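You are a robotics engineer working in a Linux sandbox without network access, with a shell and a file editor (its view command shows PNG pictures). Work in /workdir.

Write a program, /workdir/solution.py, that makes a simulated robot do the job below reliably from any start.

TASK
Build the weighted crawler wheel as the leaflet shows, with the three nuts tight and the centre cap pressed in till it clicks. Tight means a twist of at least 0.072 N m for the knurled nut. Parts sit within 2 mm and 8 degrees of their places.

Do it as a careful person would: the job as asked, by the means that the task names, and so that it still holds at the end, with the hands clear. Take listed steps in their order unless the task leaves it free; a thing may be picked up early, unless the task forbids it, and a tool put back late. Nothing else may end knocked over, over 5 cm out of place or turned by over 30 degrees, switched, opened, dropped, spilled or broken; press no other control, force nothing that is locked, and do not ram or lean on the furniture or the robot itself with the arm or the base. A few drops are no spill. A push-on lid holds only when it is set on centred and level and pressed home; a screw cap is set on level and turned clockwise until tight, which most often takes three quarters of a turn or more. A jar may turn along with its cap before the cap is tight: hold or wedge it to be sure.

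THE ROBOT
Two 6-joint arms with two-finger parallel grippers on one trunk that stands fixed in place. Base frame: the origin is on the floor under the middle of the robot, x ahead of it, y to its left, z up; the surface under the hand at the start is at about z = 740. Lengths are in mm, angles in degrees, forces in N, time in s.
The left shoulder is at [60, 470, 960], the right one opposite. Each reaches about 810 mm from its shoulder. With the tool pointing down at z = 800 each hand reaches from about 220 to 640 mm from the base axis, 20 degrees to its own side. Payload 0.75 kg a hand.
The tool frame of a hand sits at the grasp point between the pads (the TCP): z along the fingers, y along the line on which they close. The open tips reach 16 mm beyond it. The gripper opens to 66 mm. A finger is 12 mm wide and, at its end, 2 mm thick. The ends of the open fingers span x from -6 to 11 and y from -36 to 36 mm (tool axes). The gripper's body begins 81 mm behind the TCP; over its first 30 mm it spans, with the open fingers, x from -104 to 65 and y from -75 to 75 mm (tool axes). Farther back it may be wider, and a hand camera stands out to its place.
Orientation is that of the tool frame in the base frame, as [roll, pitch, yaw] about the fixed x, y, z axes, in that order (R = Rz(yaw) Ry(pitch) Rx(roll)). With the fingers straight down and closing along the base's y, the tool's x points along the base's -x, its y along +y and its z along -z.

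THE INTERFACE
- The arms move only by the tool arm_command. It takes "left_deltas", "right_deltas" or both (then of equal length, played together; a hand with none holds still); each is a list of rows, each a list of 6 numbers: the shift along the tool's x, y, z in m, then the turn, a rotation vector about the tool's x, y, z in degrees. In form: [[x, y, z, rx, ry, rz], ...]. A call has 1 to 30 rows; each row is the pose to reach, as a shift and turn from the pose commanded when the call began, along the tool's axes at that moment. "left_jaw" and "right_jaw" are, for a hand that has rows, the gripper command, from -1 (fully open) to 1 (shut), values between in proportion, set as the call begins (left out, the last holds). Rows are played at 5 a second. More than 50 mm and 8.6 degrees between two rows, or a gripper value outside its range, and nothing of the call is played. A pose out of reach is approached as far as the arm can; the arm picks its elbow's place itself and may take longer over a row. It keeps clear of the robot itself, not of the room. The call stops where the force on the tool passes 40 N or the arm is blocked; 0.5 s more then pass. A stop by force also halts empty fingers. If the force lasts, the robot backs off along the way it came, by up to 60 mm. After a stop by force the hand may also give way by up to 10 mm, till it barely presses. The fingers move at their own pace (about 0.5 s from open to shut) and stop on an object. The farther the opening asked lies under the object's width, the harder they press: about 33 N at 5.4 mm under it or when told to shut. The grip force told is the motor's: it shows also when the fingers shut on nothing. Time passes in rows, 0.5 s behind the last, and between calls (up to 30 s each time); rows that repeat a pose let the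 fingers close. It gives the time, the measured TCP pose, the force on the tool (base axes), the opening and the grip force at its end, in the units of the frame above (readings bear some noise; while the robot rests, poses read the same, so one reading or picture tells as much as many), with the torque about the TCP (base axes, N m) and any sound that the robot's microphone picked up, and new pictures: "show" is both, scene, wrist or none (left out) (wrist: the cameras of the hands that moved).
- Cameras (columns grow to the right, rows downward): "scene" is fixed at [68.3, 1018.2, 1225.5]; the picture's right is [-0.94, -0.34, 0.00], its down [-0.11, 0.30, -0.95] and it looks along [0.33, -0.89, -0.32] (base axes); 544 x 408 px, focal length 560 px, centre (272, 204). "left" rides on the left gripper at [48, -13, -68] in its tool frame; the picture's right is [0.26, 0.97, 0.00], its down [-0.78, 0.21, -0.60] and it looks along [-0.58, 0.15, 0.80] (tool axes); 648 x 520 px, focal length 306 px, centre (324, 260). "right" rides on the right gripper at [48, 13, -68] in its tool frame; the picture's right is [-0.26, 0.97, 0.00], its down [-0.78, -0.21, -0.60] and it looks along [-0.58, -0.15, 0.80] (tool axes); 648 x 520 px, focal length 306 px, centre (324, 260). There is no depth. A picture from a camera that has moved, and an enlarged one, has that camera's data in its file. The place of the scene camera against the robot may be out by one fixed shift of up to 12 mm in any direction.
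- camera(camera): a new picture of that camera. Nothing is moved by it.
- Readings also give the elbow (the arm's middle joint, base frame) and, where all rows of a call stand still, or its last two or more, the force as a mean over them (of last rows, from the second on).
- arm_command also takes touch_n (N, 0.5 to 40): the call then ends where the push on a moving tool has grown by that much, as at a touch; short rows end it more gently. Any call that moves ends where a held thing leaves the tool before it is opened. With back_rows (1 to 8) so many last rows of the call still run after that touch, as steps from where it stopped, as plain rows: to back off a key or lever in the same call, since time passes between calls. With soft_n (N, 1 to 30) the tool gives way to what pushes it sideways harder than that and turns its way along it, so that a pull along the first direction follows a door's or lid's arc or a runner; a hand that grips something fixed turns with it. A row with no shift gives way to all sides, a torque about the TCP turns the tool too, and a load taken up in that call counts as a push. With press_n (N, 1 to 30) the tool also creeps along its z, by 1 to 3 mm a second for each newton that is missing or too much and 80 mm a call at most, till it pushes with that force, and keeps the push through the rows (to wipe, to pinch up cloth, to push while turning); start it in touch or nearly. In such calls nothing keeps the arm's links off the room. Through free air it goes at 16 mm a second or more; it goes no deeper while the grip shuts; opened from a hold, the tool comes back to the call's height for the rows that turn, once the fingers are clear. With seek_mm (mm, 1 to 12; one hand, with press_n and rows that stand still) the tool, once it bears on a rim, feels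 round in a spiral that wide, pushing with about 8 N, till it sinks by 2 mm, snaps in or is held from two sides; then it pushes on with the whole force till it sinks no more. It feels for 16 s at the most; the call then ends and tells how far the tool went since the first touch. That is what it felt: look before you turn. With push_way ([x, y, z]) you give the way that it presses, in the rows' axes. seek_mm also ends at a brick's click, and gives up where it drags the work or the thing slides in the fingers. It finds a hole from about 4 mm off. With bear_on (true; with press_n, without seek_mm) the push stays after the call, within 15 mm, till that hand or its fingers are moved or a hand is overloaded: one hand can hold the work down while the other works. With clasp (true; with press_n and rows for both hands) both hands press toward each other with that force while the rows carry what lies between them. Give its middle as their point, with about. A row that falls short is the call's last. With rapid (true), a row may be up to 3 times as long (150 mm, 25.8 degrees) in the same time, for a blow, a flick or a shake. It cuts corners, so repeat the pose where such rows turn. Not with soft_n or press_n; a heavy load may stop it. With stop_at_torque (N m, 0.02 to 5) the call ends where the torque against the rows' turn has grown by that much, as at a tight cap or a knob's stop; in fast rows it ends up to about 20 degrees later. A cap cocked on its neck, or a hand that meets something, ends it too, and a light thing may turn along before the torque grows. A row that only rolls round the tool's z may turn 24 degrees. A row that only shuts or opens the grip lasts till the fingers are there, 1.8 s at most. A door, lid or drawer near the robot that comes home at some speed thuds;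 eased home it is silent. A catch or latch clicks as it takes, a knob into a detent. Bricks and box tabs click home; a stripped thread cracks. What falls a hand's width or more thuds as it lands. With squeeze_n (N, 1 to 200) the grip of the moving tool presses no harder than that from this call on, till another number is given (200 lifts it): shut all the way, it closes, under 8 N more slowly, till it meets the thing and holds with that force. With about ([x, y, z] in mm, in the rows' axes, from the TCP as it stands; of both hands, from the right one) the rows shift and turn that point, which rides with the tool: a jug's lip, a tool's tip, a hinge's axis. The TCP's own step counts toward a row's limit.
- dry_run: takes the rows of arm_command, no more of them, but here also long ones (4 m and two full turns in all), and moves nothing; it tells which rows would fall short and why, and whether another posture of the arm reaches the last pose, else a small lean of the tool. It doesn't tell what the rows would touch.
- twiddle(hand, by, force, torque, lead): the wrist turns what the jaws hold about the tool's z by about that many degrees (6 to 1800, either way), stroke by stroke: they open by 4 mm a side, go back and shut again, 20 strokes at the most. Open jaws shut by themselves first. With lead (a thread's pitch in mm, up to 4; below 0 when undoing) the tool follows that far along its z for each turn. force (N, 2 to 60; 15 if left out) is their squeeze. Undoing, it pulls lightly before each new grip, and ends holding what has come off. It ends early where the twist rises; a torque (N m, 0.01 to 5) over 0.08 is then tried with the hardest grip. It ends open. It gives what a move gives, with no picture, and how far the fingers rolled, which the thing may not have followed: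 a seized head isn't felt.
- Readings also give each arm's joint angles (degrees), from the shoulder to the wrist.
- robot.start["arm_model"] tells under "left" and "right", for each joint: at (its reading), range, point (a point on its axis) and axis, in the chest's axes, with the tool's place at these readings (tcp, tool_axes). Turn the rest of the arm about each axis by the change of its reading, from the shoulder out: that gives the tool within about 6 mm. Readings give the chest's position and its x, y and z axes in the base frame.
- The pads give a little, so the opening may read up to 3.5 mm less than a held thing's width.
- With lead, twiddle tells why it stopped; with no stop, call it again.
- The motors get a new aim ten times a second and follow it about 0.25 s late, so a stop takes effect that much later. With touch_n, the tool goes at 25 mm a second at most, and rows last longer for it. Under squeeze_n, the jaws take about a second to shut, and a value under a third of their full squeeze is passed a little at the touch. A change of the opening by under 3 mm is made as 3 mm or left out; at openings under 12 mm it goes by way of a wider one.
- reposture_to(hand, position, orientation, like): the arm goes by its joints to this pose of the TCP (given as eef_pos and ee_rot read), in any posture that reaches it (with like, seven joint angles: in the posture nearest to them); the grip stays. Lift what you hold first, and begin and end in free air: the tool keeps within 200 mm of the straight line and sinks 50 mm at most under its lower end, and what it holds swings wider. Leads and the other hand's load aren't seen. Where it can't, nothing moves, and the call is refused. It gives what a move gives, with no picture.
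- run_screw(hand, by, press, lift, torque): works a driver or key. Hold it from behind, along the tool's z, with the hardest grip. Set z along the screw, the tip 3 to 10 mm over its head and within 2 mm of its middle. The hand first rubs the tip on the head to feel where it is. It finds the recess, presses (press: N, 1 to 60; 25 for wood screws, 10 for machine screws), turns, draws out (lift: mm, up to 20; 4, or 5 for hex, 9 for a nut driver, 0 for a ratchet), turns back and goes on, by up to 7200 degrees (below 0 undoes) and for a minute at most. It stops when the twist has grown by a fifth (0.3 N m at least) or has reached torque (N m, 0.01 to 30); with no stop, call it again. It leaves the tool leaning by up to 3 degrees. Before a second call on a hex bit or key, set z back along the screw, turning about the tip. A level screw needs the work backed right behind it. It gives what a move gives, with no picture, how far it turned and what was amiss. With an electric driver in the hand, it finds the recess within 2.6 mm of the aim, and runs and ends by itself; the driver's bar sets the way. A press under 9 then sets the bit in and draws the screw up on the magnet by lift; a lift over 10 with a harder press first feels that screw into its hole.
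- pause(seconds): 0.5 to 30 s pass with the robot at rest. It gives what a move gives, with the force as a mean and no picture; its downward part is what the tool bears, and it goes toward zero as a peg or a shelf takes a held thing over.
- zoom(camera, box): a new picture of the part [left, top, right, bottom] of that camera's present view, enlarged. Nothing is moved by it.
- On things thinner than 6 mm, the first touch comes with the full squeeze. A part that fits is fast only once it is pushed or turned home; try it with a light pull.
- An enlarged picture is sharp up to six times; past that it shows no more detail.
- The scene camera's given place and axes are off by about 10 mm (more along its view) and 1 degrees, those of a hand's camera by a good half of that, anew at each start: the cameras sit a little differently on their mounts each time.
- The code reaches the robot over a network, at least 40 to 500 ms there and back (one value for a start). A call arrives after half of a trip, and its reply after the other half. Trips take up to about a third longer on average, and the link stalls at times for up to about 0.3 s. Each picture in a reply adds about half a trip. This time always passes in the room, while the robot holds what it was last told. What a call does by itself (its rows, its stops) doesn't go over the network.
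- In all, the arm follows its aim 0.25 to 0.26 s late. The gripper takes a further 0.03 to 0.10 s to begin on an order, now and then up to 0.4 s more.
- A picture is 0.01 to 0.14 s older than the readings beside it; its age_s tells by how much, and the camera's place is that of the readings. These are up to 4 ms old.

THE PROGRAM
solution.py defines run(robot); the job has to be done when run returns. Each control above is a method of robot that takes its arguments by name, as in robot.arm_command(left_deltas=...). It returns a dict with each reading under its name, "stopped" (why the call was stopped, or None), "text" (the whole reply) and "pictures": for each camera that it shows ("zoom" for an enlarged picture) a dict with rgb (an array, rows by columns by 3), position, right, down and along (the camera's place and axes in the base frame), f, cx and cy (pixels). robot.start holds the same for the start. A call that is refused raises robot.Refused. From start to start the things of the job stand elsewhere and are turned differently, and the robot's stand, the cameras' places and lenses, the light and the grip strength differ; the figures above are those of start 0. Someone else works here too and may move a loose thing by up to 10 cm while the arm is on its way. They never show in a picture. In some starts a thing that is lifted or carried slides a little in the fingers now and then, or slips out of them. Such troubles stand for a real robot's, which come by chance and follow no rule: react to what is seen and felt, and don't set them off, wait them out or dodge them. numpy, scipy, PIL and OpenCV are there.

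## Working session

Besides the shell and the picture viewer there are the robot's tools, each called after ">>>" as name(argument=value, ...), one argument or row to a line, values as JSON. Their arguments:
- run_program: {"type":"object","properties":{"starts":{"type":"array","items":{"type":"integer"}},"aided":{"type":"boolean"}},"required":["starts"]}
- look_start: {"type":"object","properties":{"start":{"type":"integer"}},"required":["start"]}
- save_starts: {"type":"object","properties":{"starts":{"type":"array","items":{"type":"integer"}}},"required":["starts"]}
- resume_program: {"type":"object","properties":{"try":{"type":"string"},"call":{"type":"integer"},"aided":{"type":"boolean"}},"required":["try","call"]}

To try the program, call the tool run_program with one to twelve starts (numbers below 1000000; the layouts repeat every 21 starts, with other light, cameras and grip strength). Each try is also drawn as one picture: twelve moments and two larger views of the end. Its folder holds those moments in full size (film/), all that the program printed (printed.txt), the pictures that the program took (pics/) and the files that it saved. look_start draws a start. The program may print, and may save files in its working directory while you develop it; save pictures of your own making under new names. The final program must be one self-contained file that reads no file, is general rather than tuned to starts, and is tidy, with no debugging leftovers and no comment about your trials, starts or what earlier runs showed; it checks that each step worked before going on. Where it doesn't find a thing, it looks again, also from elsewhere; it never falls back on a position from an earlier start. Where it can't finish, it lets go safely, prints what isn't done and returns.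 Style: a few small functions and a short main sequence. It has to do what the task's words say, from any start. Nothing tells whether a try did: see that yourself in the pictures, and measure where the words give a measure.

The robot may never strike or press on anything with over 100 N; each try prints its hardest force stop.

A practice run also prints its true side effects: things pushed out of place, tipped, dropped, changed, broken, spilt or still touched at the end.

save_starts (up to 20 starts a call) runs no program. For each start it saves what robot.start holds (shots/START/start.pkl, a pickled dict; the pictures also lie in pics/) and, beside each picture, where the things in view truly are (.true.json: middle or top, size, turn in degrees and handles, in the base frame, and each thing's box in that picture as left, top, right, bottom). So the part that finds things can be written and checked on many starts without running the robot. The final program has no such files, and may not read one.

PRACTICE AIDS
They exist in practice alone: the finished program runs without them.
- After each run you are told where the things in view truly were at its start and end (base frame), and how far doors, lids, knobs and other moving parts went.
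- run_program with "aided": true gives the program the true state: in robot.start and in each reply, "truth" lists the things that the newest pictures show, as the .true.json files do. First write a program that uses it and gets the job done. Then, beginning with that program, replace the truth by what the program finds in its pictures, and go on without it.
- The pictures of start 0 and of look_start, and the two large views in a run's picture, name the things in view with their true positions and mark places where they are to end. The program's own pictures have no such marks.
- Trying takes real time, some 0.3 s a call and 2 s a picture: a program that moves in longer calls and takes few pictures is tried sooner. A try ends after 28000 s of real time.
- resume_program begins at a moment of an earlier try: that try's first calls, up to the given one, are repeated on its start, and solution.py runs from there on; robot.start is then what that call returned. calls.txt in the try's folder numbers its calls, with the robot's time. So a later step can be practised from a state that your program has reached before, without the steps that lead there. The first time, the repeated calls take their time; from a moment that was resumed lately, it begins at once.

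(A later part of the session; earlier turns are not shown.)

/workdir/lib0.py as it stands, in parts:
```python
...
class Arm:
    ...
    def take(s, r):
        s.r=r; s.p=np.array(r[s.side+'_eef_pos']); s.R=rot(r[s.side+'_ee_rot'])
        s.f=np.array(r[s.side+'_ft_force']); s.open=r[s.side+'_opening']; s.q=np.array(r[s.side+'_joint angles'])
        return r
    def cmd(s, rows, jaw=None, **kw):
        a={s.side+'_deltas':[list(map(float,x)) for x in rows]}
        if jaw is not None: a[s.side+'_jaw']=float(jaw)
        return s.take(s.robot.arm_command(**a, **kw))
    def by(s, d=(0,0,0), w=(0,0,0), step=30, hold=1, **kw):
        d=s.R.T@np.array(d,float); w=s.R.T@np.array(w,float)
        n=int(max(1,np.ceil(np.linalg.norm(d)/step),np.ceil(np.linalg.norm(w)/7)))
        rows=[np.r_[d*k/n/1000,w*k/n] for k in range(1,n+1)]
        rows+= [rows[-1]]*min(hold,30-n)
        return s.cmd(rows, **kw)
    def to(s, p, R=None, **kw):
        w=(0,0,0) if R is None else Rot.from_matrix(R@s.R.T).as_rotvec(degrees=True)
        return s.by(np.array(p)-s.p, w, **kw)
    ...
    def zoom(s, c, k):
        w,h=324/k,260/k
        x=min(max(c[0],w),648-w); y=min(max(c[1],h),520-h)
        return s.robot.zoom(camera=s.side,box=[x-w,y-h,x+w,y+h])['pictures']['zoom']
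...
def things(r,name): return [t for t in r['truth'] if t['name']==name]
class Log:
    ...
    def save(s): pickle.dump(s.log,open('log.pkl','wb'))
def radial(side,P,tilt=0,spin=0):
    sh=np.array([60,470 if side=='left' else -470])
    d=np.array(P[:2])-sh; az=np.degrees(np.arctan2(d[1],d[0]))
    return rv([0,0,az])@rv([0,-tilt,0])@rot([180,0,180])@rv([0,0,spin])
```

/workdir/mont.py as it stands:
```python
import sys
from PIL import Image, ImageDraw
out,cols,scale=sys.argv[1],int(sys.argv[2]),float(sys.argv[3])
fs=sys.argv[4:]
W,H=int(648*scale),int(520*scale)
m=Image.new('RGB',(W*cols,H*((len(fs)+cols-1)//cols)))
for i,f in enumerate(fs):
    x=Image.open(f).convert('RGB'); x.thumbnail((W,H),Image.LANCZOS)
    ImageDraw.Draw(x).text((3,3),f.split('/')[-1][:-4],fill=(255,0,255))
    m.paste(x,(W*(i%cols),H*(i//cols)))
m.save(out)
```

>>> run_program(
  starts=[0],
  aided=true,
)

```text
start 0: the program ran to its end; ended at 61 s after 37 calls; force stops 0; side effects: none; picture: runs/006_start0/film.png
truly, at the start (base frame, mm): wheel barrel middle [568.0, -83.0, 765.0], turned -81.0 degrees; brass slug middle [506.0, 118.0, 762.0], turned -89.0 degrees; brass slug middle [533.0, -192.0, 755.0], turned 91.0 degrees; brass slug middle [550.0, 63.0, 762.0], turned 147.0 degrees; brass slug middle [514.0, -154.0, 755.0], turned 52.0 degrees; brass slug middle [584.0, 31.0, 762.0], turned 30.0 degrees; brass slug middle [477.0, -70.0, 755.0], turned -99.0 degrees; hex hub middle [600.0, 144.0, 760.0], turned 173.0 degrees; spoked face middle [466.0, 282.0, 747.0], turned -108.0 degrees; crawler tyre middle [590.0, -288.0, 768.0], turned -86.0 degrees; bead ring middle [464.0, -288.0, 757.0], turned -92.0 degrees; knurled nut middle [436.0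, -503.0, 745.0], turned 152.0 degrees; knurled nut middle [316.0, -277.0, 745.0], turned 169.0 degrees; centre cap middle [437.0, -445.0, 755.0], turned 78.0 degrees; wheel tyre board middle [530.0, -345.0, 747.0], turned -92.0 degrees; wheel weight board middle [536.0, 108.0, 747.0], turned -89.0 degrees
truly, at the end (base frame, mm): wheel barrel middle [568.0, -83.0, 765.0], turned -81.0 degrees; brass slug middle [506.0, 118.0, 762.0], turned -89.0 degrees; brass slug middle [533.0, -192.0, 755.0], turned 91.0 degrees; brass slug middle [550.0, 63.0, 762.0], turned 147.0 degrees; brass slug middle [514.0, -154.0, 755.0], turned 52.0 degrees; brass slug middle [584.0, 31.0, 762.0], turned 30.0 degrees; brass slug middle [477.0, -70.0, 755.0], turned -99.0 degrees; hex hub middle [600.0, 144.0, 760.0], turned 173.0 degrees; spoked face middle [466.0, 282.0, 747.0], turned -108.0 degrees; crawler tyre middle [590.0, -288.0, 768.0], turned -86.0 degrees; bead ring middle [464.0, -288.0, 757.0], turned -92.0 degrees; centre cap middle [437.0, -445.0, 755.0], turned 78.0 degrees; wheel weight board middle [536.0, 108.0, 747.0], turned -89.0 degrees; leaflet middle [801.0, -130.0, 873.0], turned -88.0 degrees; wheel tyre board middle [530.0, -345.0, 747.0], turned -92.0 degrees; blue phase lead middle [604.0, 317.0, 750.0]
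2.0 mm and 6.0 degrees)']
[-4.7 -2.2  4.4] [  38.5   55.6    0.    46.    -3.9   61.4 -175.4]
   # 30 arm_command None ['right hand out of reach, approached as far as the arm can: row 1 (row 1: joint 6 at its end (1 is at the shoulder); short by 12.0 mm and 2.0 degrees)']
   # 31 arm_command None ['right hand out of reach, approached as far as the arm can: row 1 (row 1: joint 6 at its end (1 is at the shoulder); short by 5.0 mm and 4.0 degrees)']
   # 32 arm_command None ['right hand out of reach, approached as far as the arm can: row 1 (row 1: joint 6 at its end (1 is at the shoulder); short by 6.0 mm and 4.0 degrees)']
[-3.6  0.1  3.1] [  38.5   54.2    0.    47.3   -3.8   59.9 -175.1]
   # 35 arm_command None ['right hand out of reach, approached as far as the arm can: row 1 (row 1: joint 6 at its end (1 is at the shoulder); short by 8.0 mm and 7.0 degrees)']
clock: 58.5
left_eef_pos: [401.6, 349.0, 954.4]
left_ee_rot: [179.3, 0.1, 89.8]
left_ft_force: [0.5, -0.7, -1.3]
left_mean force: [1.45, -0.29, -0.63]
left_moment: [-0.05, 0.0, 0.04]
left_opening: 65.9
left_gripper_force: 0.0
left_joint angles: [19.6, 3.5, 0.0, 106.3, -0.2, 69.5, -70.6]
left_elbow: [133.0, 444.0, 1256.0]
right_eef_pos: [561.5, -82.1, 838.6]
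right_ee_rot: [177.5, -18.8, 35.8]
right_ft_force: [19.8, 16.8, -2.9]
right_mean force: [20.74, 16.83, -3.6]
right_moment: [-0.26, 0.17, 0.02]
right_opening: 16.6
right_gripper_force: 0.0
right_joint angles: [38.8, 53.6, 0.0, 48.4, -4.0, 59.4, -175.2]
right_elbow: [276.0, -295.9, 1089.9]
right joints allow a turn about the tool's z of: [350.0, 0.0]
chest position: [-0.1, -0.2, 960.2]
chest axes: [[1.0, 0.0, 0.0], [0.0, 1.0, 0.0], [0.0, 0.0, 1.0]]
clock: 60.7
left_eef_pos: [401.6, 349.0, 954.4]
left_ee_rot: [179.3, 0.1, 89.8]
left_ft_force: [2.5, -0.3, -0.9]
left_mean force: [1.21, -0.44, -0.55]
left_moment: [-0.01, -0.01, 0.01]
left_opening: 65.9
left_gripper_force: 0.2
left_joint angles: [19.6, 3.5, 0.0, 106.3, -0.2, 69.5, -70.6]
left_elbow: [133.0, 444.0, 1256.0]
right_eef_pos: [561.7, -81.9, 839.2]
right_ee_rot: [177.5, -18.8, 35.8]
right_ft_force: [13.3, 10.9, -4.6]
right_mean force: [15.61, 12.37, -3.57]
right_moment: [-0.11, 0.01, 0.03]
right_opening: 0.0
right_gripper_force: 25.6
right_joint angles: [38.8, 53.6, 0.0, 48.4, -4.0, 59.4, -175.2]
right_elbow: [276.0, -297.0, 1090.1]
right joints allow a turn about the tool's z of: [350.0, 0.0]
chest position: [-0.1, -0.2, 960.2]
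chest axes: [[1.0, 0.0, 0.0], [0.0, 1.0, 0.0], [0.0, 0.0, 1.0]]
```

```bash
cd /workdir; ls runs/006_start0 . ; head -12 runs/006_start0/printed.txt | cut -c1-250; p=runs/006_start0/pics; python3 mont.py v/a.png 3 1 $(ls $p/*zoom.png | head -6)
```

```text
.:
kin.py
lib0.py
mont.py
pics
runs
shots
solution.py
start0
t1.py
tab.py
v

runs/006_start0:
calls.txt
film
film.png
log.pkl
pics
printed.txt
solution.py
[-1.   0.2 -4. ] [37.3 60.4  0.  38.7  0.2 66.  -0.3]
[-1.7 -0.8 -5.9] [37.4 60.3  0.  39.2 -0.2 65.8 59.9]
[-0.1 -0.6 -1.6] [ 37.4  60.2   0.   38.6  -0.3  66.2 -60. ]
   # 25 arm_command None ['right hand out of reach, approached as far as the arm can: row 18 (row 18: joint 6 at its end (1 is at the shoulder); short by 2.0 mm and 7.0 degrees)']
   # 26 arm_command None ['right hand out of reach, approached as far as the arm can: row 1 (row 1: joint 6 at its end (1 is at the shoulder); short by 2.0 mm and 6.0 degrees)']
   # 27 arm_command None ['right hand out of reach, approached as far as the arm can: row 1 (row 1: joint 6 at its end (1 is at the shoulder); short by 2.0 mm and 6.0 degrees)']
[-4.7 -2.2  4.4] [  38.5   55.6    0.    46.    -3.9   61.4 -175.4]
   # 30 arm_command None ['right hand out of reach, approached as far as the arm can: row 1 (row 1: joint 6 at its end (1 is at the shoulder); short by 12.0 mm and 2.0 degrees)']
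   # 31 arm_command None ['right hand out of reach, approached as far as the arm can: row 1 (row 1: joint 6 at its end (1 is at the shoulder); short by 5.0 mm and 4.0 degrees)']
   # 32 arm_command None ['right hand out of reach, approached as far as the arm can: row 1 (row 1: joint 6 at its end (1 is at the shoulder); short by 6.0 mm and 4.0 degrees)']
[-3.6  0.1  3.1] [  38.5   54.2    0.    47.3   -3.8   59.9 -175.1]
   # 35 arm_command None ['right hand out of reach, approached as far as the arm can: row 1 (row 1: joint 6 at its end (1 is at the shoulder); short by 8.0 mm and 7.0 degrees)']
```

View /workdir/v/a.png

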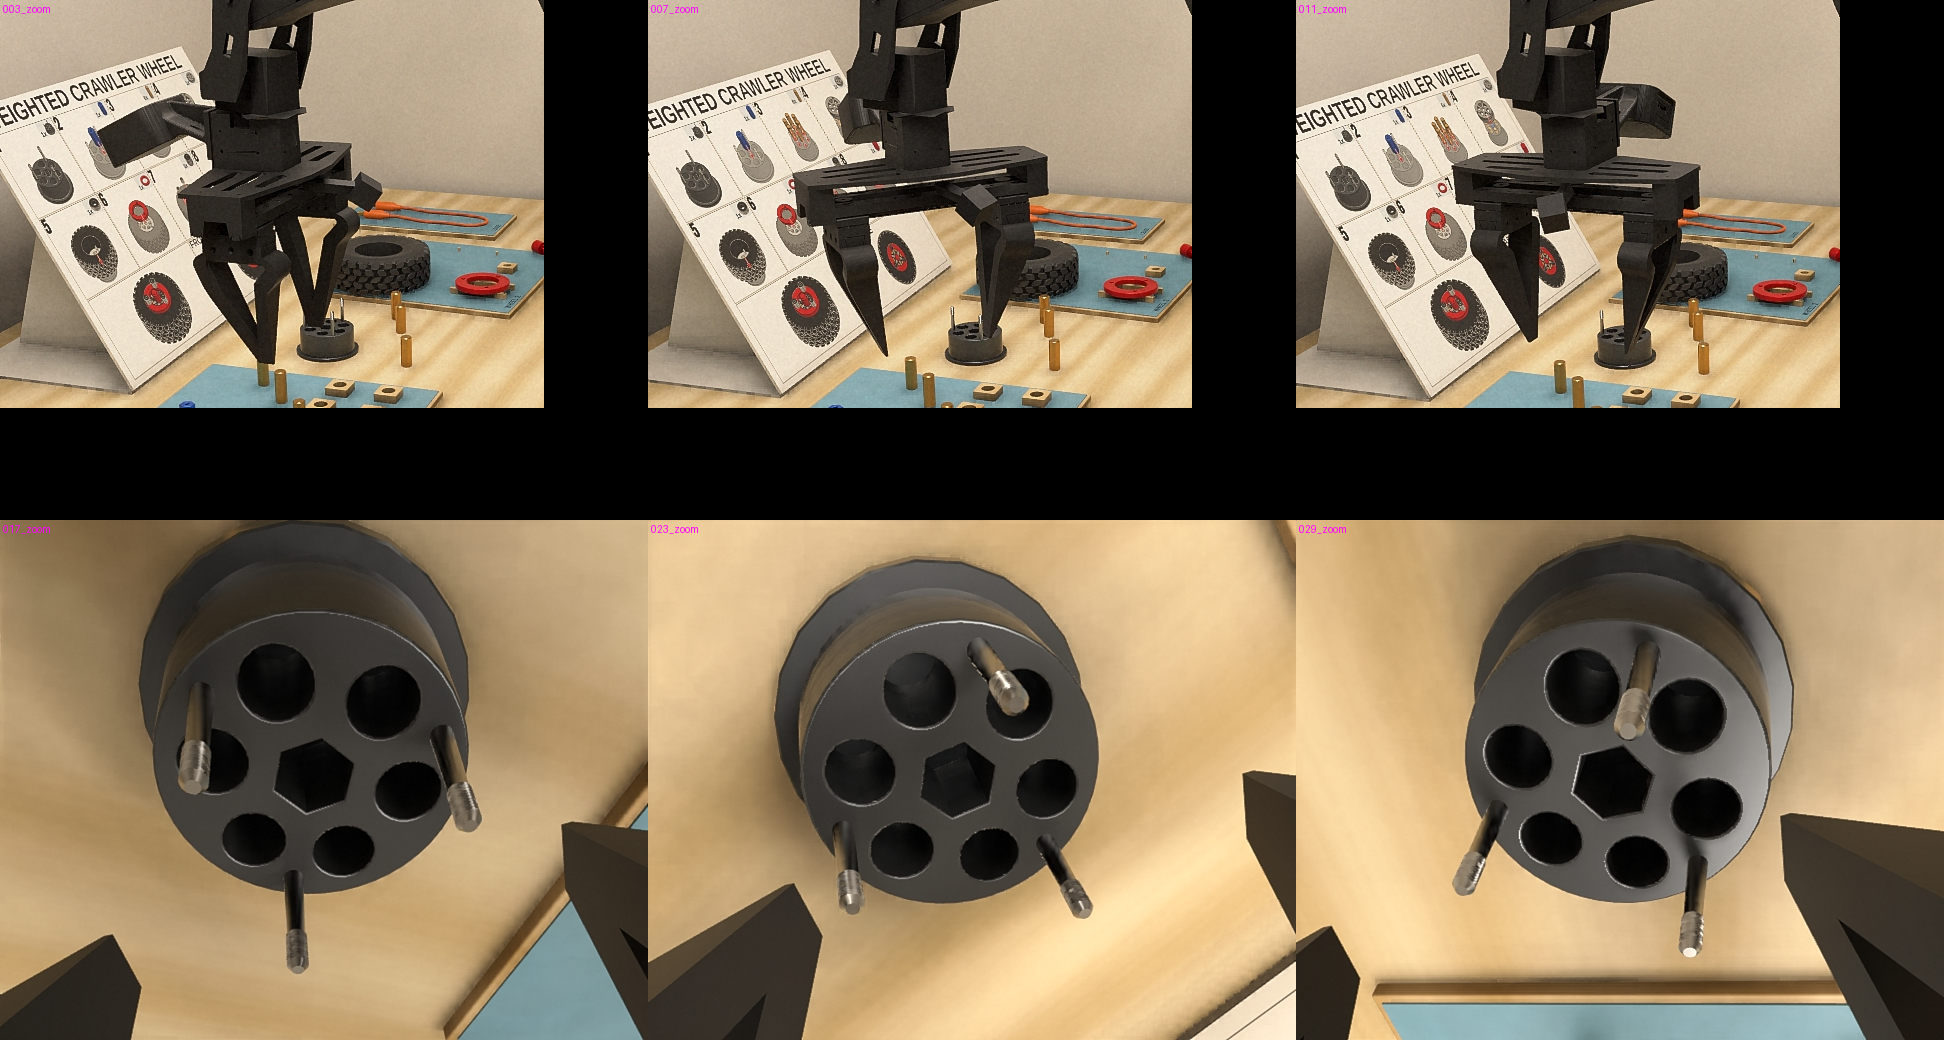

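```bash
cd /workdir; cat > meas.py <<'E'
import numpy as np, cv2, pickle, json
from scipy.spatial.transform import Rotation as Rot
from scipy.optimize import least_squares
np.set_printoptions(precision=2, suppress=True, linewidth=160)
def rv(v): return Rot.from_rotvec(np.asarray(v,float), degrees=True).as_matrix()
def loadpic(f):
    p=json.load(open(f[:-4]+'.json')); p={k:np.array(v) if isinstance(v,list) else v for k,v in p.items()}
    p['rgb']=cv2.imread(f)[...,::-1].copy(); return p
def camR(p):
    R=np.array([p['right'],p['down'],p['along']]).T; u,_,v=np.linalg.svd(R); return u@v
def pr(p,X): return X[...,:2]/X[...,2:]*p['f']+[p['cx']-.5,p['cy']-.5]
def circle(r,z,c=(0,0),n=40,a0=0,a1=360):
    a=np.radians(a0+(a1-a0)*(np.arange(n)+.5)/n)
    return np.c_[c[0]+r*np.cos(a),c[1]+r*np.sin(a),np.full(n,z)], np.c_[-np.sin(a),np.cos(a),0*a]
def seg(A,B,n=8):
    A,B=np.array(A,float),np.array(B,float); t=(np.arange(n)+1)/(n+1)
    return A+t[:,None]*(B-A), np.tile((B-A)/np.linalg.norm(B-A),(n,1))
def pol(r,a,z=None): 
    v=[r*np.cos(np.radians(a)),r*np.sin(np.radians(a))]
    return np.array(v if z is None else v+[z])
def sides(r,z0,z1,eye,c=(0,0),n=10):
    d=eye[:2]-np.array(c); a=np.degrees(np.arctan2(d[1],d[0])); b=np.degrees(np.arccos(r/np.linalg.norm(d)))
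    return [seg(np.r_[c+pol(r,a+s*b),z0],np.r_[c+pol(r,a+s*b),z1],n) for s in(1,-1)]
def arc(r,z,eye,c=(0,0),near=True,n=20,shrink=8):
    d=eye[:2]-np.array(c); a=np.degrees(np.arctan2(d[1],d[0])); b=np.degrees(np.arccos(min(1,r/np.linalg.norm(d))))
    return circle(r,z,c,n,a-b+shrink,a+b-shrink) if near else circle(r,z,c,n,a+b+shrink,a+360-b-shrink)
def cat(L): return np.vstack([l[0] for l in L]),np.vstack([l[1] for l in L])
def logimg(p): return cv2.GaussianBlur(np.log(p['rgb'].astype(np.float32)+12),(0,0),0.8)
def search(img,uv,n,span):
    s=np.arange(-span-1,span+1.01,.5)
    m=(uv[:,None]+s[None,:,None]*n[:,None]).astype(np.float32)
    t=np.c_[-n[:,1],n[:,0]].astype(np.float32)
    prof=sum(cv2.remap(img,m[...,0]+k*t[:,:1],m[...,1]+k*t[:,1:],cv2.INTER_LINEAR,borderMode=cv2.BORDER_REPLICATE) for k in(-1.5,0,1.5))/3
    g=np.linalg.norm(prof[:,2:]-prof[:,:-2],axis=2); s=s[1:-1]
    pk=(g[:,1:-1]>=g[:,:-2])&(g[:,1:-1]>g[:,2:])
    i=np.argmax(pk*g[:,1:-1]*np.exp(-.5*(s[1:-1]/span)**2),1)+1; r=np.arange(len(i))
    a,b,c=g[r,i-1],g[r,i],g[r,i+1]
    return s[i]+.25*(a-c)/np.minimum(a-2*b+c,-1e-6), b*pk[r,i-1]
def fit(pics,poses,model,shape,free,spans=(12,8,5,3,2,2),prior=None):
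    """poses: list of (R,t) part->camera"""
    shape=dict(shape); imgs=[logimg(p) for p in pics]
    for span in spans:
        obs=[]
        for p,(R,t),img in zip(pics,poses,imgs):
            eye=-R.T@t; X,T=model(shape,eye); uv=pr(p,X@R.T+t); d=pr(p,(X+.01*T)@R.T+t)-uv
            n=np.c_[d[:,1],-d[:,0]]/np.linalg.norm(d,axis=1)[:,None]
            o,g=search(img,uv,n,span); obs.append((eye,uv+o[:,None]*n,n,np.clip(g/.05,0,1)*(g>.015)))
        def un(x):
            s=dict(shape); s.update({k:shape[k]+v for k,v in zip(free,x[6*len(pics):])})
            return s,[(rv(x[6*i:6*i+3])@R,t+x[6*i+3:6*i+6]) for i,(R,t) in enumerate(poses)]
        def res(x):
            s,ps=un(x); out=[]
            for p,(R,t),(eye,m,n,w) in zip(pics,ps,obs):
                X,_=model(s,eye); out.append(w*((pr(p,X@R.T+t)-m)*n).sum(1))
            out.append(x[6*len(pics):]*.05)
            return np.concatenate(out)
        r=least_squares(res,np.zeros(6*len(pics)+len(free)),loss='cauchy',f_scale=span/5,max_nfev=15)
        shape,poses=un(r.x)
    return poses,shape,np.median(np.abs(r.fun))
def draw(p,pose,model,shape,up=2):
    R,t=pose; X,_=model(shape,-R.T@t); im=(255*(p['rgb']/255.)**.7).astype(np.uint8)
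    im=cv2.resize(im,None,fx=up,fy=up,interpolation=cv2.INTER_CUBIC)
    for u in pr(p,X@R.T+t): cv2.circle(im,tuple(np.round(((u+.5)*up-.5)*16).astype(int)),16,(0,255,0),-1,cv2.LINE_AA,4)
    return im[...,::-1]
def pnp(p,X,uv):
    K=np.array([[p['f'],0,p['cx']-.5],[0,p['f'],p['cy']-.5],[0,0,1]])
    ok,r,t=cv2.solvePnP(np.array(X,float),np.array(uv,float),K,None,flags=cv2.SOLVEPNP_SQPNP)
    return cv2.Rodrigues(r)[0],t.ravel()
def report(p,pose):
    R,t=pose; C=camR(p); Rw=C@R
    print('pos',p['position']+C@t,'up',np.degrees(Rw[:2,2]),'yaw %.1f'%np.degrees(np.arctan2(Rw[1,0],Rw[0,0])))
E
cat > m1.py <<'E'
from meas import *
def barrel(s,eye):
    H=s['H']
    L=[circle(s['R'],H,n=90)]+[circle(s['h'],H,pol(s['rh'],30+60*k),30) for k in range(6)]
    L+=[seg(pol(s['hex']/.866,60*k+s['ha'],H),pol(s['hex']/.866,60*k+60+s['ha'],H)) for k in range(6)]
    for k in range(3):
        c=pol(s['rs'],120*k)
        L+=sides(s['sr'],H+1,H+12,eye,c)+sides(s['tr'],44,48,eye,c,5)+[circle(s['tip'],s['top'],c,16),arc(s['sr'],H,eye,c,n=6)]
    L+=[arc(s['F'],s['fz'],eye,n=40,shrink=25),arc(s['R'],s['fz2'],eye,n=30,shrink=25)]
    return cat(L)
S=dict(H=27,R=27.5,h=6,rh=16.5,hex=6.3,ha=0,rs=24,sr=1.7,tr=2,tip=1,top=51,F=31.85,fz=2,fz2=3)
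d='runs/006_start0/pics/'
pics=[loadpic(d+n+'_zoom.png') for n in['017','023','029']]
hs=[[(408,272),(383,182),(276,163),(213,243),(254,319),(343,331)],[(372,184),(272,171),(212,252),(254,330),(342,333),(398,268)],[(392,196),(286,166),(221,236),(254,319),(341,342),(411,289)]]
hs[0]=[hs[0][k] for k in [1,2,3,4,5,0]]
hs[1]=[hs[1][k] for k in [1,2,3,4,5,0]]
hs[2]=[hs[2][k] for k in [1,2,3,4,5,0]]
poses=[pnp(p,[pol(16.5,30+60*k,27) for k in range(6)],h) for p,h in zip(pics,hs)]
poses,S,e=fit(pics,poses,barrel,S,[k for k in S if k not in('R','ha')],(14,10,8,6,4,3,2,2))
print({k:round(v,2) for k,v in S.items()},e)
for p,q in zip(pics,poses): report(p,q)
cv2.imwrite('v/a.png',np.hstack([draw(p,q,barrel,S)[:950,230:1030] for p,q in zip(pics,poses)][:2]))
E
python3 m1.py
```

```text
{'H': np.float64(25.67), 'R': 27.5, 'h': np.float64(6.04), 'rh': np.float64(17.65), 'hex': np.float64(6.48), 'ha': 0, 'rs': np.float64(23.2), 'sr': np.float64(1.8), 'tr': np.float64(2.03), 'tip': np.float64(1.09), 'top': np.float64(51.01), 'F': np.float64(30.38), 'fz': np.float64(-6.56), 'fz2': np.float64(-20.1)} 0.2460185794568142
pos [569.9  -84.61 735.61] up [0.2  1.23] yaw 130.5
pos [568.41 -86.2  735.03] up [0.5  0.88] yaw 130.6
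pos [569.22 -82.16 735.99] up [-0.14  1.16] yaw -109.5
```

View /workdir/v/a.png

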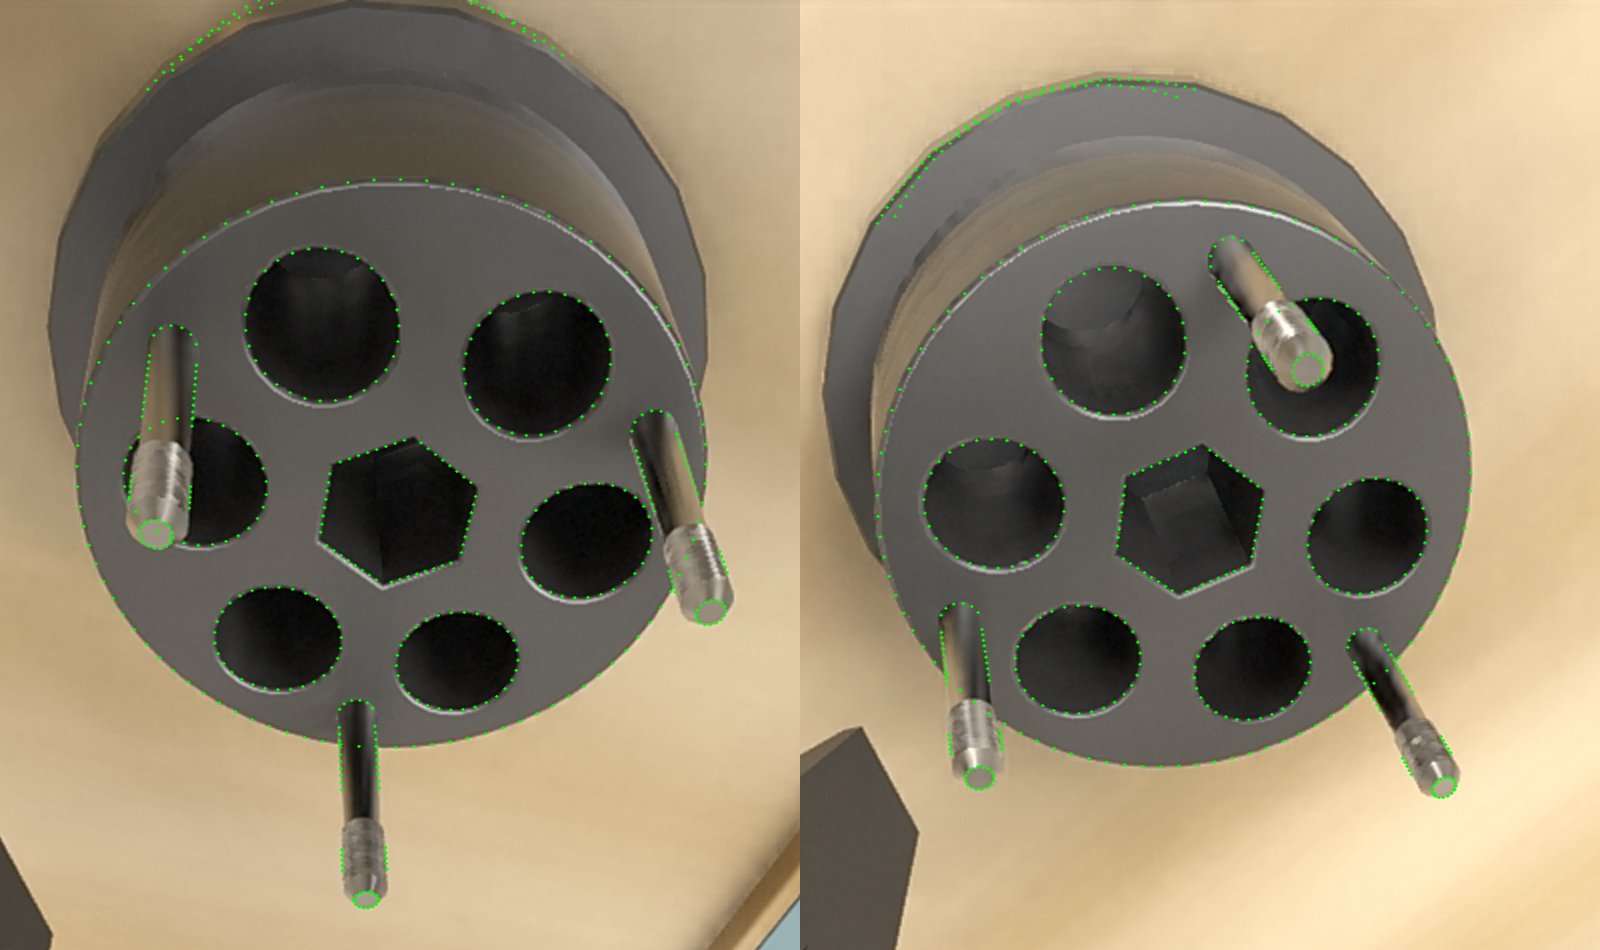

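```bash
cd /workdir; cat > t1.py <<'E'
def run(robot):
    robot=Log(robot)
    R=Arm(robot,'right')
    P=np.array([400,-80,860.]); Rr=radial('right',P)
    R.to(P,Rr); R.to(P,Rr); R.by(hold=2)
    def pr(tag,p0,R0): print(tag,R.p-p0,Rot.from_matrix(R.R@R0.T).as_rotvec(degrees=True),R.q[[0,1,3,4,5,6]],R.f)
    p0=R.p.copy(); R0=R.R.copy()
    for i in range(3): R.take(robot.pause(seconds=1)); pr('pause',p0,R0)
    for ax in range(3):
        for sg,n in((1,6),(-1,8)):
            for i in range(n):
                R.by(np.eye(3)[ax]*sg*1.0,hold=0); pr(f'ax{ax} {sg}',p0,R0)
        R.by(np.eye(3)[ax]*2.0)
    robot.save()
E
cat lib0.py t1.py > solution.py
```

```text
(no output)
```

>>> run_program(
  starts=[1],
)

```text
start 1: the program ran to its end; ended at 55 s after 51 calls; force stops 0; side effects: none; picture: runs/007_start1/film.png
truly, at the start (base frame, mm): wheel barrel middle [532.0, -49.0, 765.0], turned -105.0 degrees; brass slug middle [498.0, 179.0, 762.0], turned -90.0 degrees; brass slug middle [459.0, -155.0, 755.0], turned -13.0 degrees; brass slug middle [413.0, 127.0, 762.0], turned 23.0 degrees; brass slug middle [470.0, -28.0, 755.0], turned -154.0 degrees; brass slug middle [324.0, 135.0, 755.0], turned 111.0 degrees; brass slug middle [499.0, 14.0, 755.0], turned 35.0 degrees; hex hub middle [418.0, 227.0, 760.0], turned -18.0 degrees; spoked face middle [476.0, 331.0, 747.0], turned -124.0 degrees; crawler tyre middle [577.0, -229.0, 768.0], turned 8.0 degrees; bead ring middle [460.0, -246.0, 757.0], turned -90.0 degrees; knurled nut middle [660.0, -120.0, 745.0], turned -72.0 degrees; knurled nut middle [380.0, -328.0, 745.0], turned -103.0 degrees; centre cap middle [401.0, -160.0, 748.0], turned -113.0 degrees;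 wheel weight board middle [528.0, 169.0, 747.0], turned -90.0 degrees; wheel tyre board middle [528.0, -301.0, 747.0], turned -90.0 degrees
truly, at the end (base frame, mm): wheel barrel middle [532.0, -49.0, 765.0], turned -105.0 degrees; brass slug middle [498.0, 179.0, 762.0], turned -90.0 degrees; brass slug middle [459.0, -155.0, 755.0], turned -13.0 degrees; brass slug middle [413.0, 127.0, 762.0], turned 23.0 degrees; brass slug middle [470.0, -28.0, 755.0], turned -154.0 degrees; brass slug middle [324.0, 135.0, 755.0], turned 111.0 degrees; brass slug middle [499.0, 14.0, 755.0], turned 35.0 degrees; hex hub middle [418.0, 227.0, 760.0], turned -18.0 degrees; spoked face middle [476.0, 331.0, 747.0], turned -124.0 degrees; crawler tyre middle [577.0, -229.0, 768.0], turned 8.0 degrees; bead ring middle [460.0, -246.0, 757.0], turned -90.0 degrees; centre cap middle [401.0, -160.0, 748.0], turned -113.0 degrees; wheel tyre board middle [528.0, -301.0, 747.0], turned -90.0 degrees; wheel weight board middle [528.0, 169.0, 747.0], turned -90.0 degrees; leaflet middle [806.0, -55.0, 873.0], turned -88.0 degrees; blue phase lead middle [604.0, 367.0, 750.0]
  71.  -0.2] [-1.9 -2.3 -1.4]
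ax1 1 [ 0.8  3.2 -3.3] [-0.09  0.21  0.3 ] [49.  39.6 69.3  0.  71.2 -0.2] [ -8.2 -10.3  -1.8]
ax1 1 [ 0.7  4.  -2.3] [-0.01  0.14  0.3 ] [49.1 39.6 69.1  0.  71.3 -0.1] [ -8.6 -11.3  -1.9]
ax1 1 [ 0.4  5.  -1.6] [0.07 0.08 0.2 ] [49.1 39.6 68.9  0.  71.3 -0.1] [-10.  -11.5  -0.7]
ax1 1 [1.3 6.3 0.3] [ 0.22 -0.06  0.3 ] [49.2 39.6 68.5  0.  71.6 -0.1] [-11.5 -13.4   0.5]
ax1 1 [0.6 7.4 0.2] [ 0.29 -0.12  0.3 ] [49.3 39.7 68.3  0.  71.6  0.1] [-10.1 -13.7  -0.5]
ax1 -1 [0.6 7.6 0.2] [ 0.29 -0.12  0.3 ] [49.3 39.7 68.3  0.  71.6  0.1] [ -8.4 -10.4  -0.5]
ax1 -1 [0.7 7.7 0.2] [ 0.29 -0.12  0.3 ] [49.3 39.7 68.2  0.  71.6  0.1] [-7.2 -6.7  1.2]
ax1 -1 [0.7 7.7 0.2] [ 0.29 -0.12  0.3 ] [49.3 39.7 68.2  0.  71.6  0.1] [1.7 2.9 2.8]
ax1 -1 [ 0.2  7.  -1.4] [ 0.22 -0.06  0.3 ] [49.3 39.7 68.6  0.  71.4  0.1] [5.9 8.2 1.6]
ax1 -1 [ 0.2  6.3 -1.9] [0.14 0.01 0.3 ] [49.2 39.7 68.7  0.  71.3  0. ] [7.  8.9 1. ]
ax1 -1 [ 0.6  4.9 -3.2] [0.07 0.08 0.3 ] [49.1 39.7 69.   0.  71.1 -0.1] [8.  9.2 1.2]
ax1 -1 [ 0.3  3.6 -4.3] [-0.09  0.21  0.3 ] [49.  39.7 69.2  0.  71.1 -0.2] [8.9 9.8 0.4]
ax1 -1 [ 0.2  2.2 -5.9] [-0.16  0.27  0.3 ] [48.9 39.7 69.6  0.  70.9 -0.3] [10.  11.8 -1.5]
ax2 1 [ 0.2  2.1 -5.7] [-0.16  0.27  0.3 ] [48.9 39.6 69.6  0.  70.9 -0.3] [-1.3 -2.1 -2.9]
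ax2 1 [-0.2  1.8 -5.5] [-0.31  0.4   0.3 ] [48.9 39.6 69.6  0.  71.1 -0.3] [-2.2 -2.1 -3.8]
ax2 1 [-0.4  1.4 -5.4] [-0.39  0.47  0.3 ] [48.9 39.6 69.6  0.  71.3 -0.3] [-0.5 -2.3 -4.4]
ax2 1 [-0.4  1.5 -5.1] [-0.39  0.47  0.3 ] [48.9 39.6 69.5  0.  71.3 -0.3] [ 0.7  0.8 -3.6]
ax2 1 [-0.7  1.2 -4.9] [-0.46  0.53  0.3 ] [48.9 39.6 69.5  0.  71.4 -0.3] [ 0.8  0.6 -4.4]
ax2 1 [-0.9  0.8 -4.2] [-0.61  0.67  0.3 ] [48.9 39.6 69.5  0.  71.7 -0.3] [-4.3 -3.9 -5.1]
ax2 -1 [-0.8  1.  -3.8] [-0.54  0.6   0.3 ] [48.9 39.5 69.4  0.  71.7 -0.3] [ 1.3  2.2 -3.4]
ax2 -1 [-0.8  1.2 -3.9] [-0.54  0.6   0.3 ] [48.9 39.5 69.4  0.  71.7 -0.3] [ 2.2  2.6 -2.4]
ax2 -1 [-0.7  1.3 -3.7] [-0.46  0.53  0.3 ] [48.9 39.5 69.4  0.  71.6 -0.3] [ 2.1  1.7 -1.7]
ax2 -1 [ 0.   2.  -3.2] [-0.31  0.4   0.3 ] [48.9 39.5 69.4  0.  71.5 -0.3] [-0.5  1.2 -1.9]
ax2 -1 [ 0.4  2.4 -3.1] [-0.24  0.34  0.3 ] [48.9 39.5 69.4  0.  71.4 -0.3] [ 0.5  0.9 -0.4]
ax2 -1 [ 0.5  2.7 -3.2] [-0.09  0.21  0.3 ] [48.9 39.5 69.4  0.  71.2 -0.3] [ 1.7  2.9 -0.1]
ax2 -1 [ 0.9  3.1 -3.2] [-0.01  0.14  0.3 ] [48.9 39.5 69.4  0.  71.  -0.3] [2.9 3.3 0. ]
ax2 -1 [ 1.1  3.1 -3.2] [0.07 0.08 0.3 ] [48.9 39.5 69.4  0.  70.9 -0.3] [0.9 1.6 1. ]
```

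```bash
cd /workdir; cat runs/$(ls runs | tail -1)/printed.txt | head -8
```

```text
pause [ 0.2  0.3 -0.1] [0.07 0.08 0.  ] [48.8 38.6 70.3  0.  70.9 -0.1] [ -9.6 -11.6   0.1]
pause [0.4 0.6 0.1] [0.14 0.01 0.  ] [48.8 38.7 70.2  0.  70.9 -0.1] [ -9.3 -11.1   1.2]
pause [0.5 1.  0.1] [0.14 0.01 0.  ] [48.8 38.7 70.2  0.  70.8 -0.1] [-8.7 -9.5  1. ]
ax0 1 [0.6 1.1 0. ] [0.14 0.01 0.1 ] [48.8 38.7 70.1  0.  70.8 -0.2] [-10.6 -12.3  -0.3]
ax0 1 [1.6 2.  0.9] [ 0.29 -0.12  0.2 ] [48.9 38.9 69.7  0.  71.  -0.3] [-11.4 -12.8  -1.5]
ax0 1 [2.  2.4 0.9] [ 0.29 -0.12  0.2 ] [48.8 39.  69.5  0.  71.1 -0.3] [-10.9 -12.6  -0.5]
ax0 1 [2.6 3.2 0.9] [ 0.29 -0.12  0.4 ] [48.8 39.2 69.   0.  71.3 -0.5] [-11.8 -12.3  -0.2]
ax0 1 [3.5 3.2 0.8] [ 0.22 -0.06  0.4 ] [48.7 39.4 68.8  0.  71.4 -0.6] [-10.9 -11.7   0. ]
```

```bash
cd /workdir; cat >> lib0.py <<'E'
def Rz(a): return rv([0,0,a])
def Ry(a): return rv([0,a,0])
def shoulder(side): return np.array([60,470 if side=='left' else -470,960.])
def fk(side,a):
    B=Rz(a[0]); F=B@Ry(a[1]+a[2]); R=F@Rz(a[3])@Ry(a[4])@Rz(a[5])
    return shoulder(side)+B@Ry(a[1])@[59.55,0,300]+F@[0,0,300]+R@[0,0,199.7],R
def ik(side,p,R):
    w=p-199.7*R[:,2]-shoulder(side); a0=np.degrees(np.arctan2(w[1],w[0])); r=np.hypot(*w[:2]); D=np.hypot(r,w[2]); U=np.hypot(59.55,300)
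    up=np.arctan2(r,w[2])-np.arccos((U*U+D*D-300**2)/(2*U*D)); fo=np.degrees(np.arctan2(r-U*np.sin(up),w[2]-U*np.cos(up)))
    a1=np.degrees(up-np.arctan2(59.55,300))
    return np.r_[a0,a1,fo-a1,Rot.from_matrix((Rz(a0)@Ry(fo)).T@R).as_euler('ZYZ',degrees=True)]
class JArm(Arm):
    def home(s,p,R):
        s.take(s.robot.reposture_to(hand=s.side,position=list(map(float,p)),orientation=list(Rot.from_matrix(R).as_euler('xyz',degrees=True))))
        s.c=ik(s.side,np.array(p,float),R)
    def a(s): return ik(s.side,s.p,s.R)
    def go(s,seq,**kw):
        p0,R0=fk(s.side,s.c); rows=[]
        for a in seq:
            p,R=fk(s.side,a); rows.append(np.r_[R0.T@(p-p0)/1000,Rot.from_matrix(R0.T@R).as_rotvec(degrees=True)])
        s.c=np.array(seq[-1]); s.robot.tag=s.c.copy()
        return s.cmd(rows,**kw)
E
cat > t1.py <<'E'
def run(robot):
    robot=Log(robot)
    R=JArm(robot,'right')
    B=np.array(things(robot.start,'wheel barrel')[0]['centre'])
    P=B+[0,0,65]; Rr=radial('right',P,22)
    R.to(P+[0,0,40],Rr); R.home(P,Rr); c0=R.c.copy(); t0=time.time()
    def pr(tag): print(tag,'cmd',R.c-c0,'lag',R.c-R.a(),R.f,R.r['right_moment'])
    pr('home')
    sg=np.array([1,-1,1,1,-1,1])
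    for i,k in enumerate(list(np.arange(0,1.6,.3))+list(np.arange(1.2,-1.6,-.3))+list(np.arange(-1.2,0.1,.3))):
        R.go([c0+sg*k]*2); pr('tri')
        R.zoom((324,200),2.2)
    for amp in [0.5,1,1.5]:
      for st in (1,-1):
        R.go([c0+sg*st*1.5]*2); R.go([c0]*2); pr('pre')
        R.go([c0+sg*amp*(-1)**k*(1-k/12) for k in range(12)]+[c0]); pr(f'dither {amp}')
    R.go([c0+sg*1.5]*2); R.go([c0]*2); pr('pre')
    for i in range(3): R.take(robot.pause(seconds=3)); pr('pause')
    robot.save()
E
cat lib0.py t1.py > solution.py
```

```text
(no output)
```

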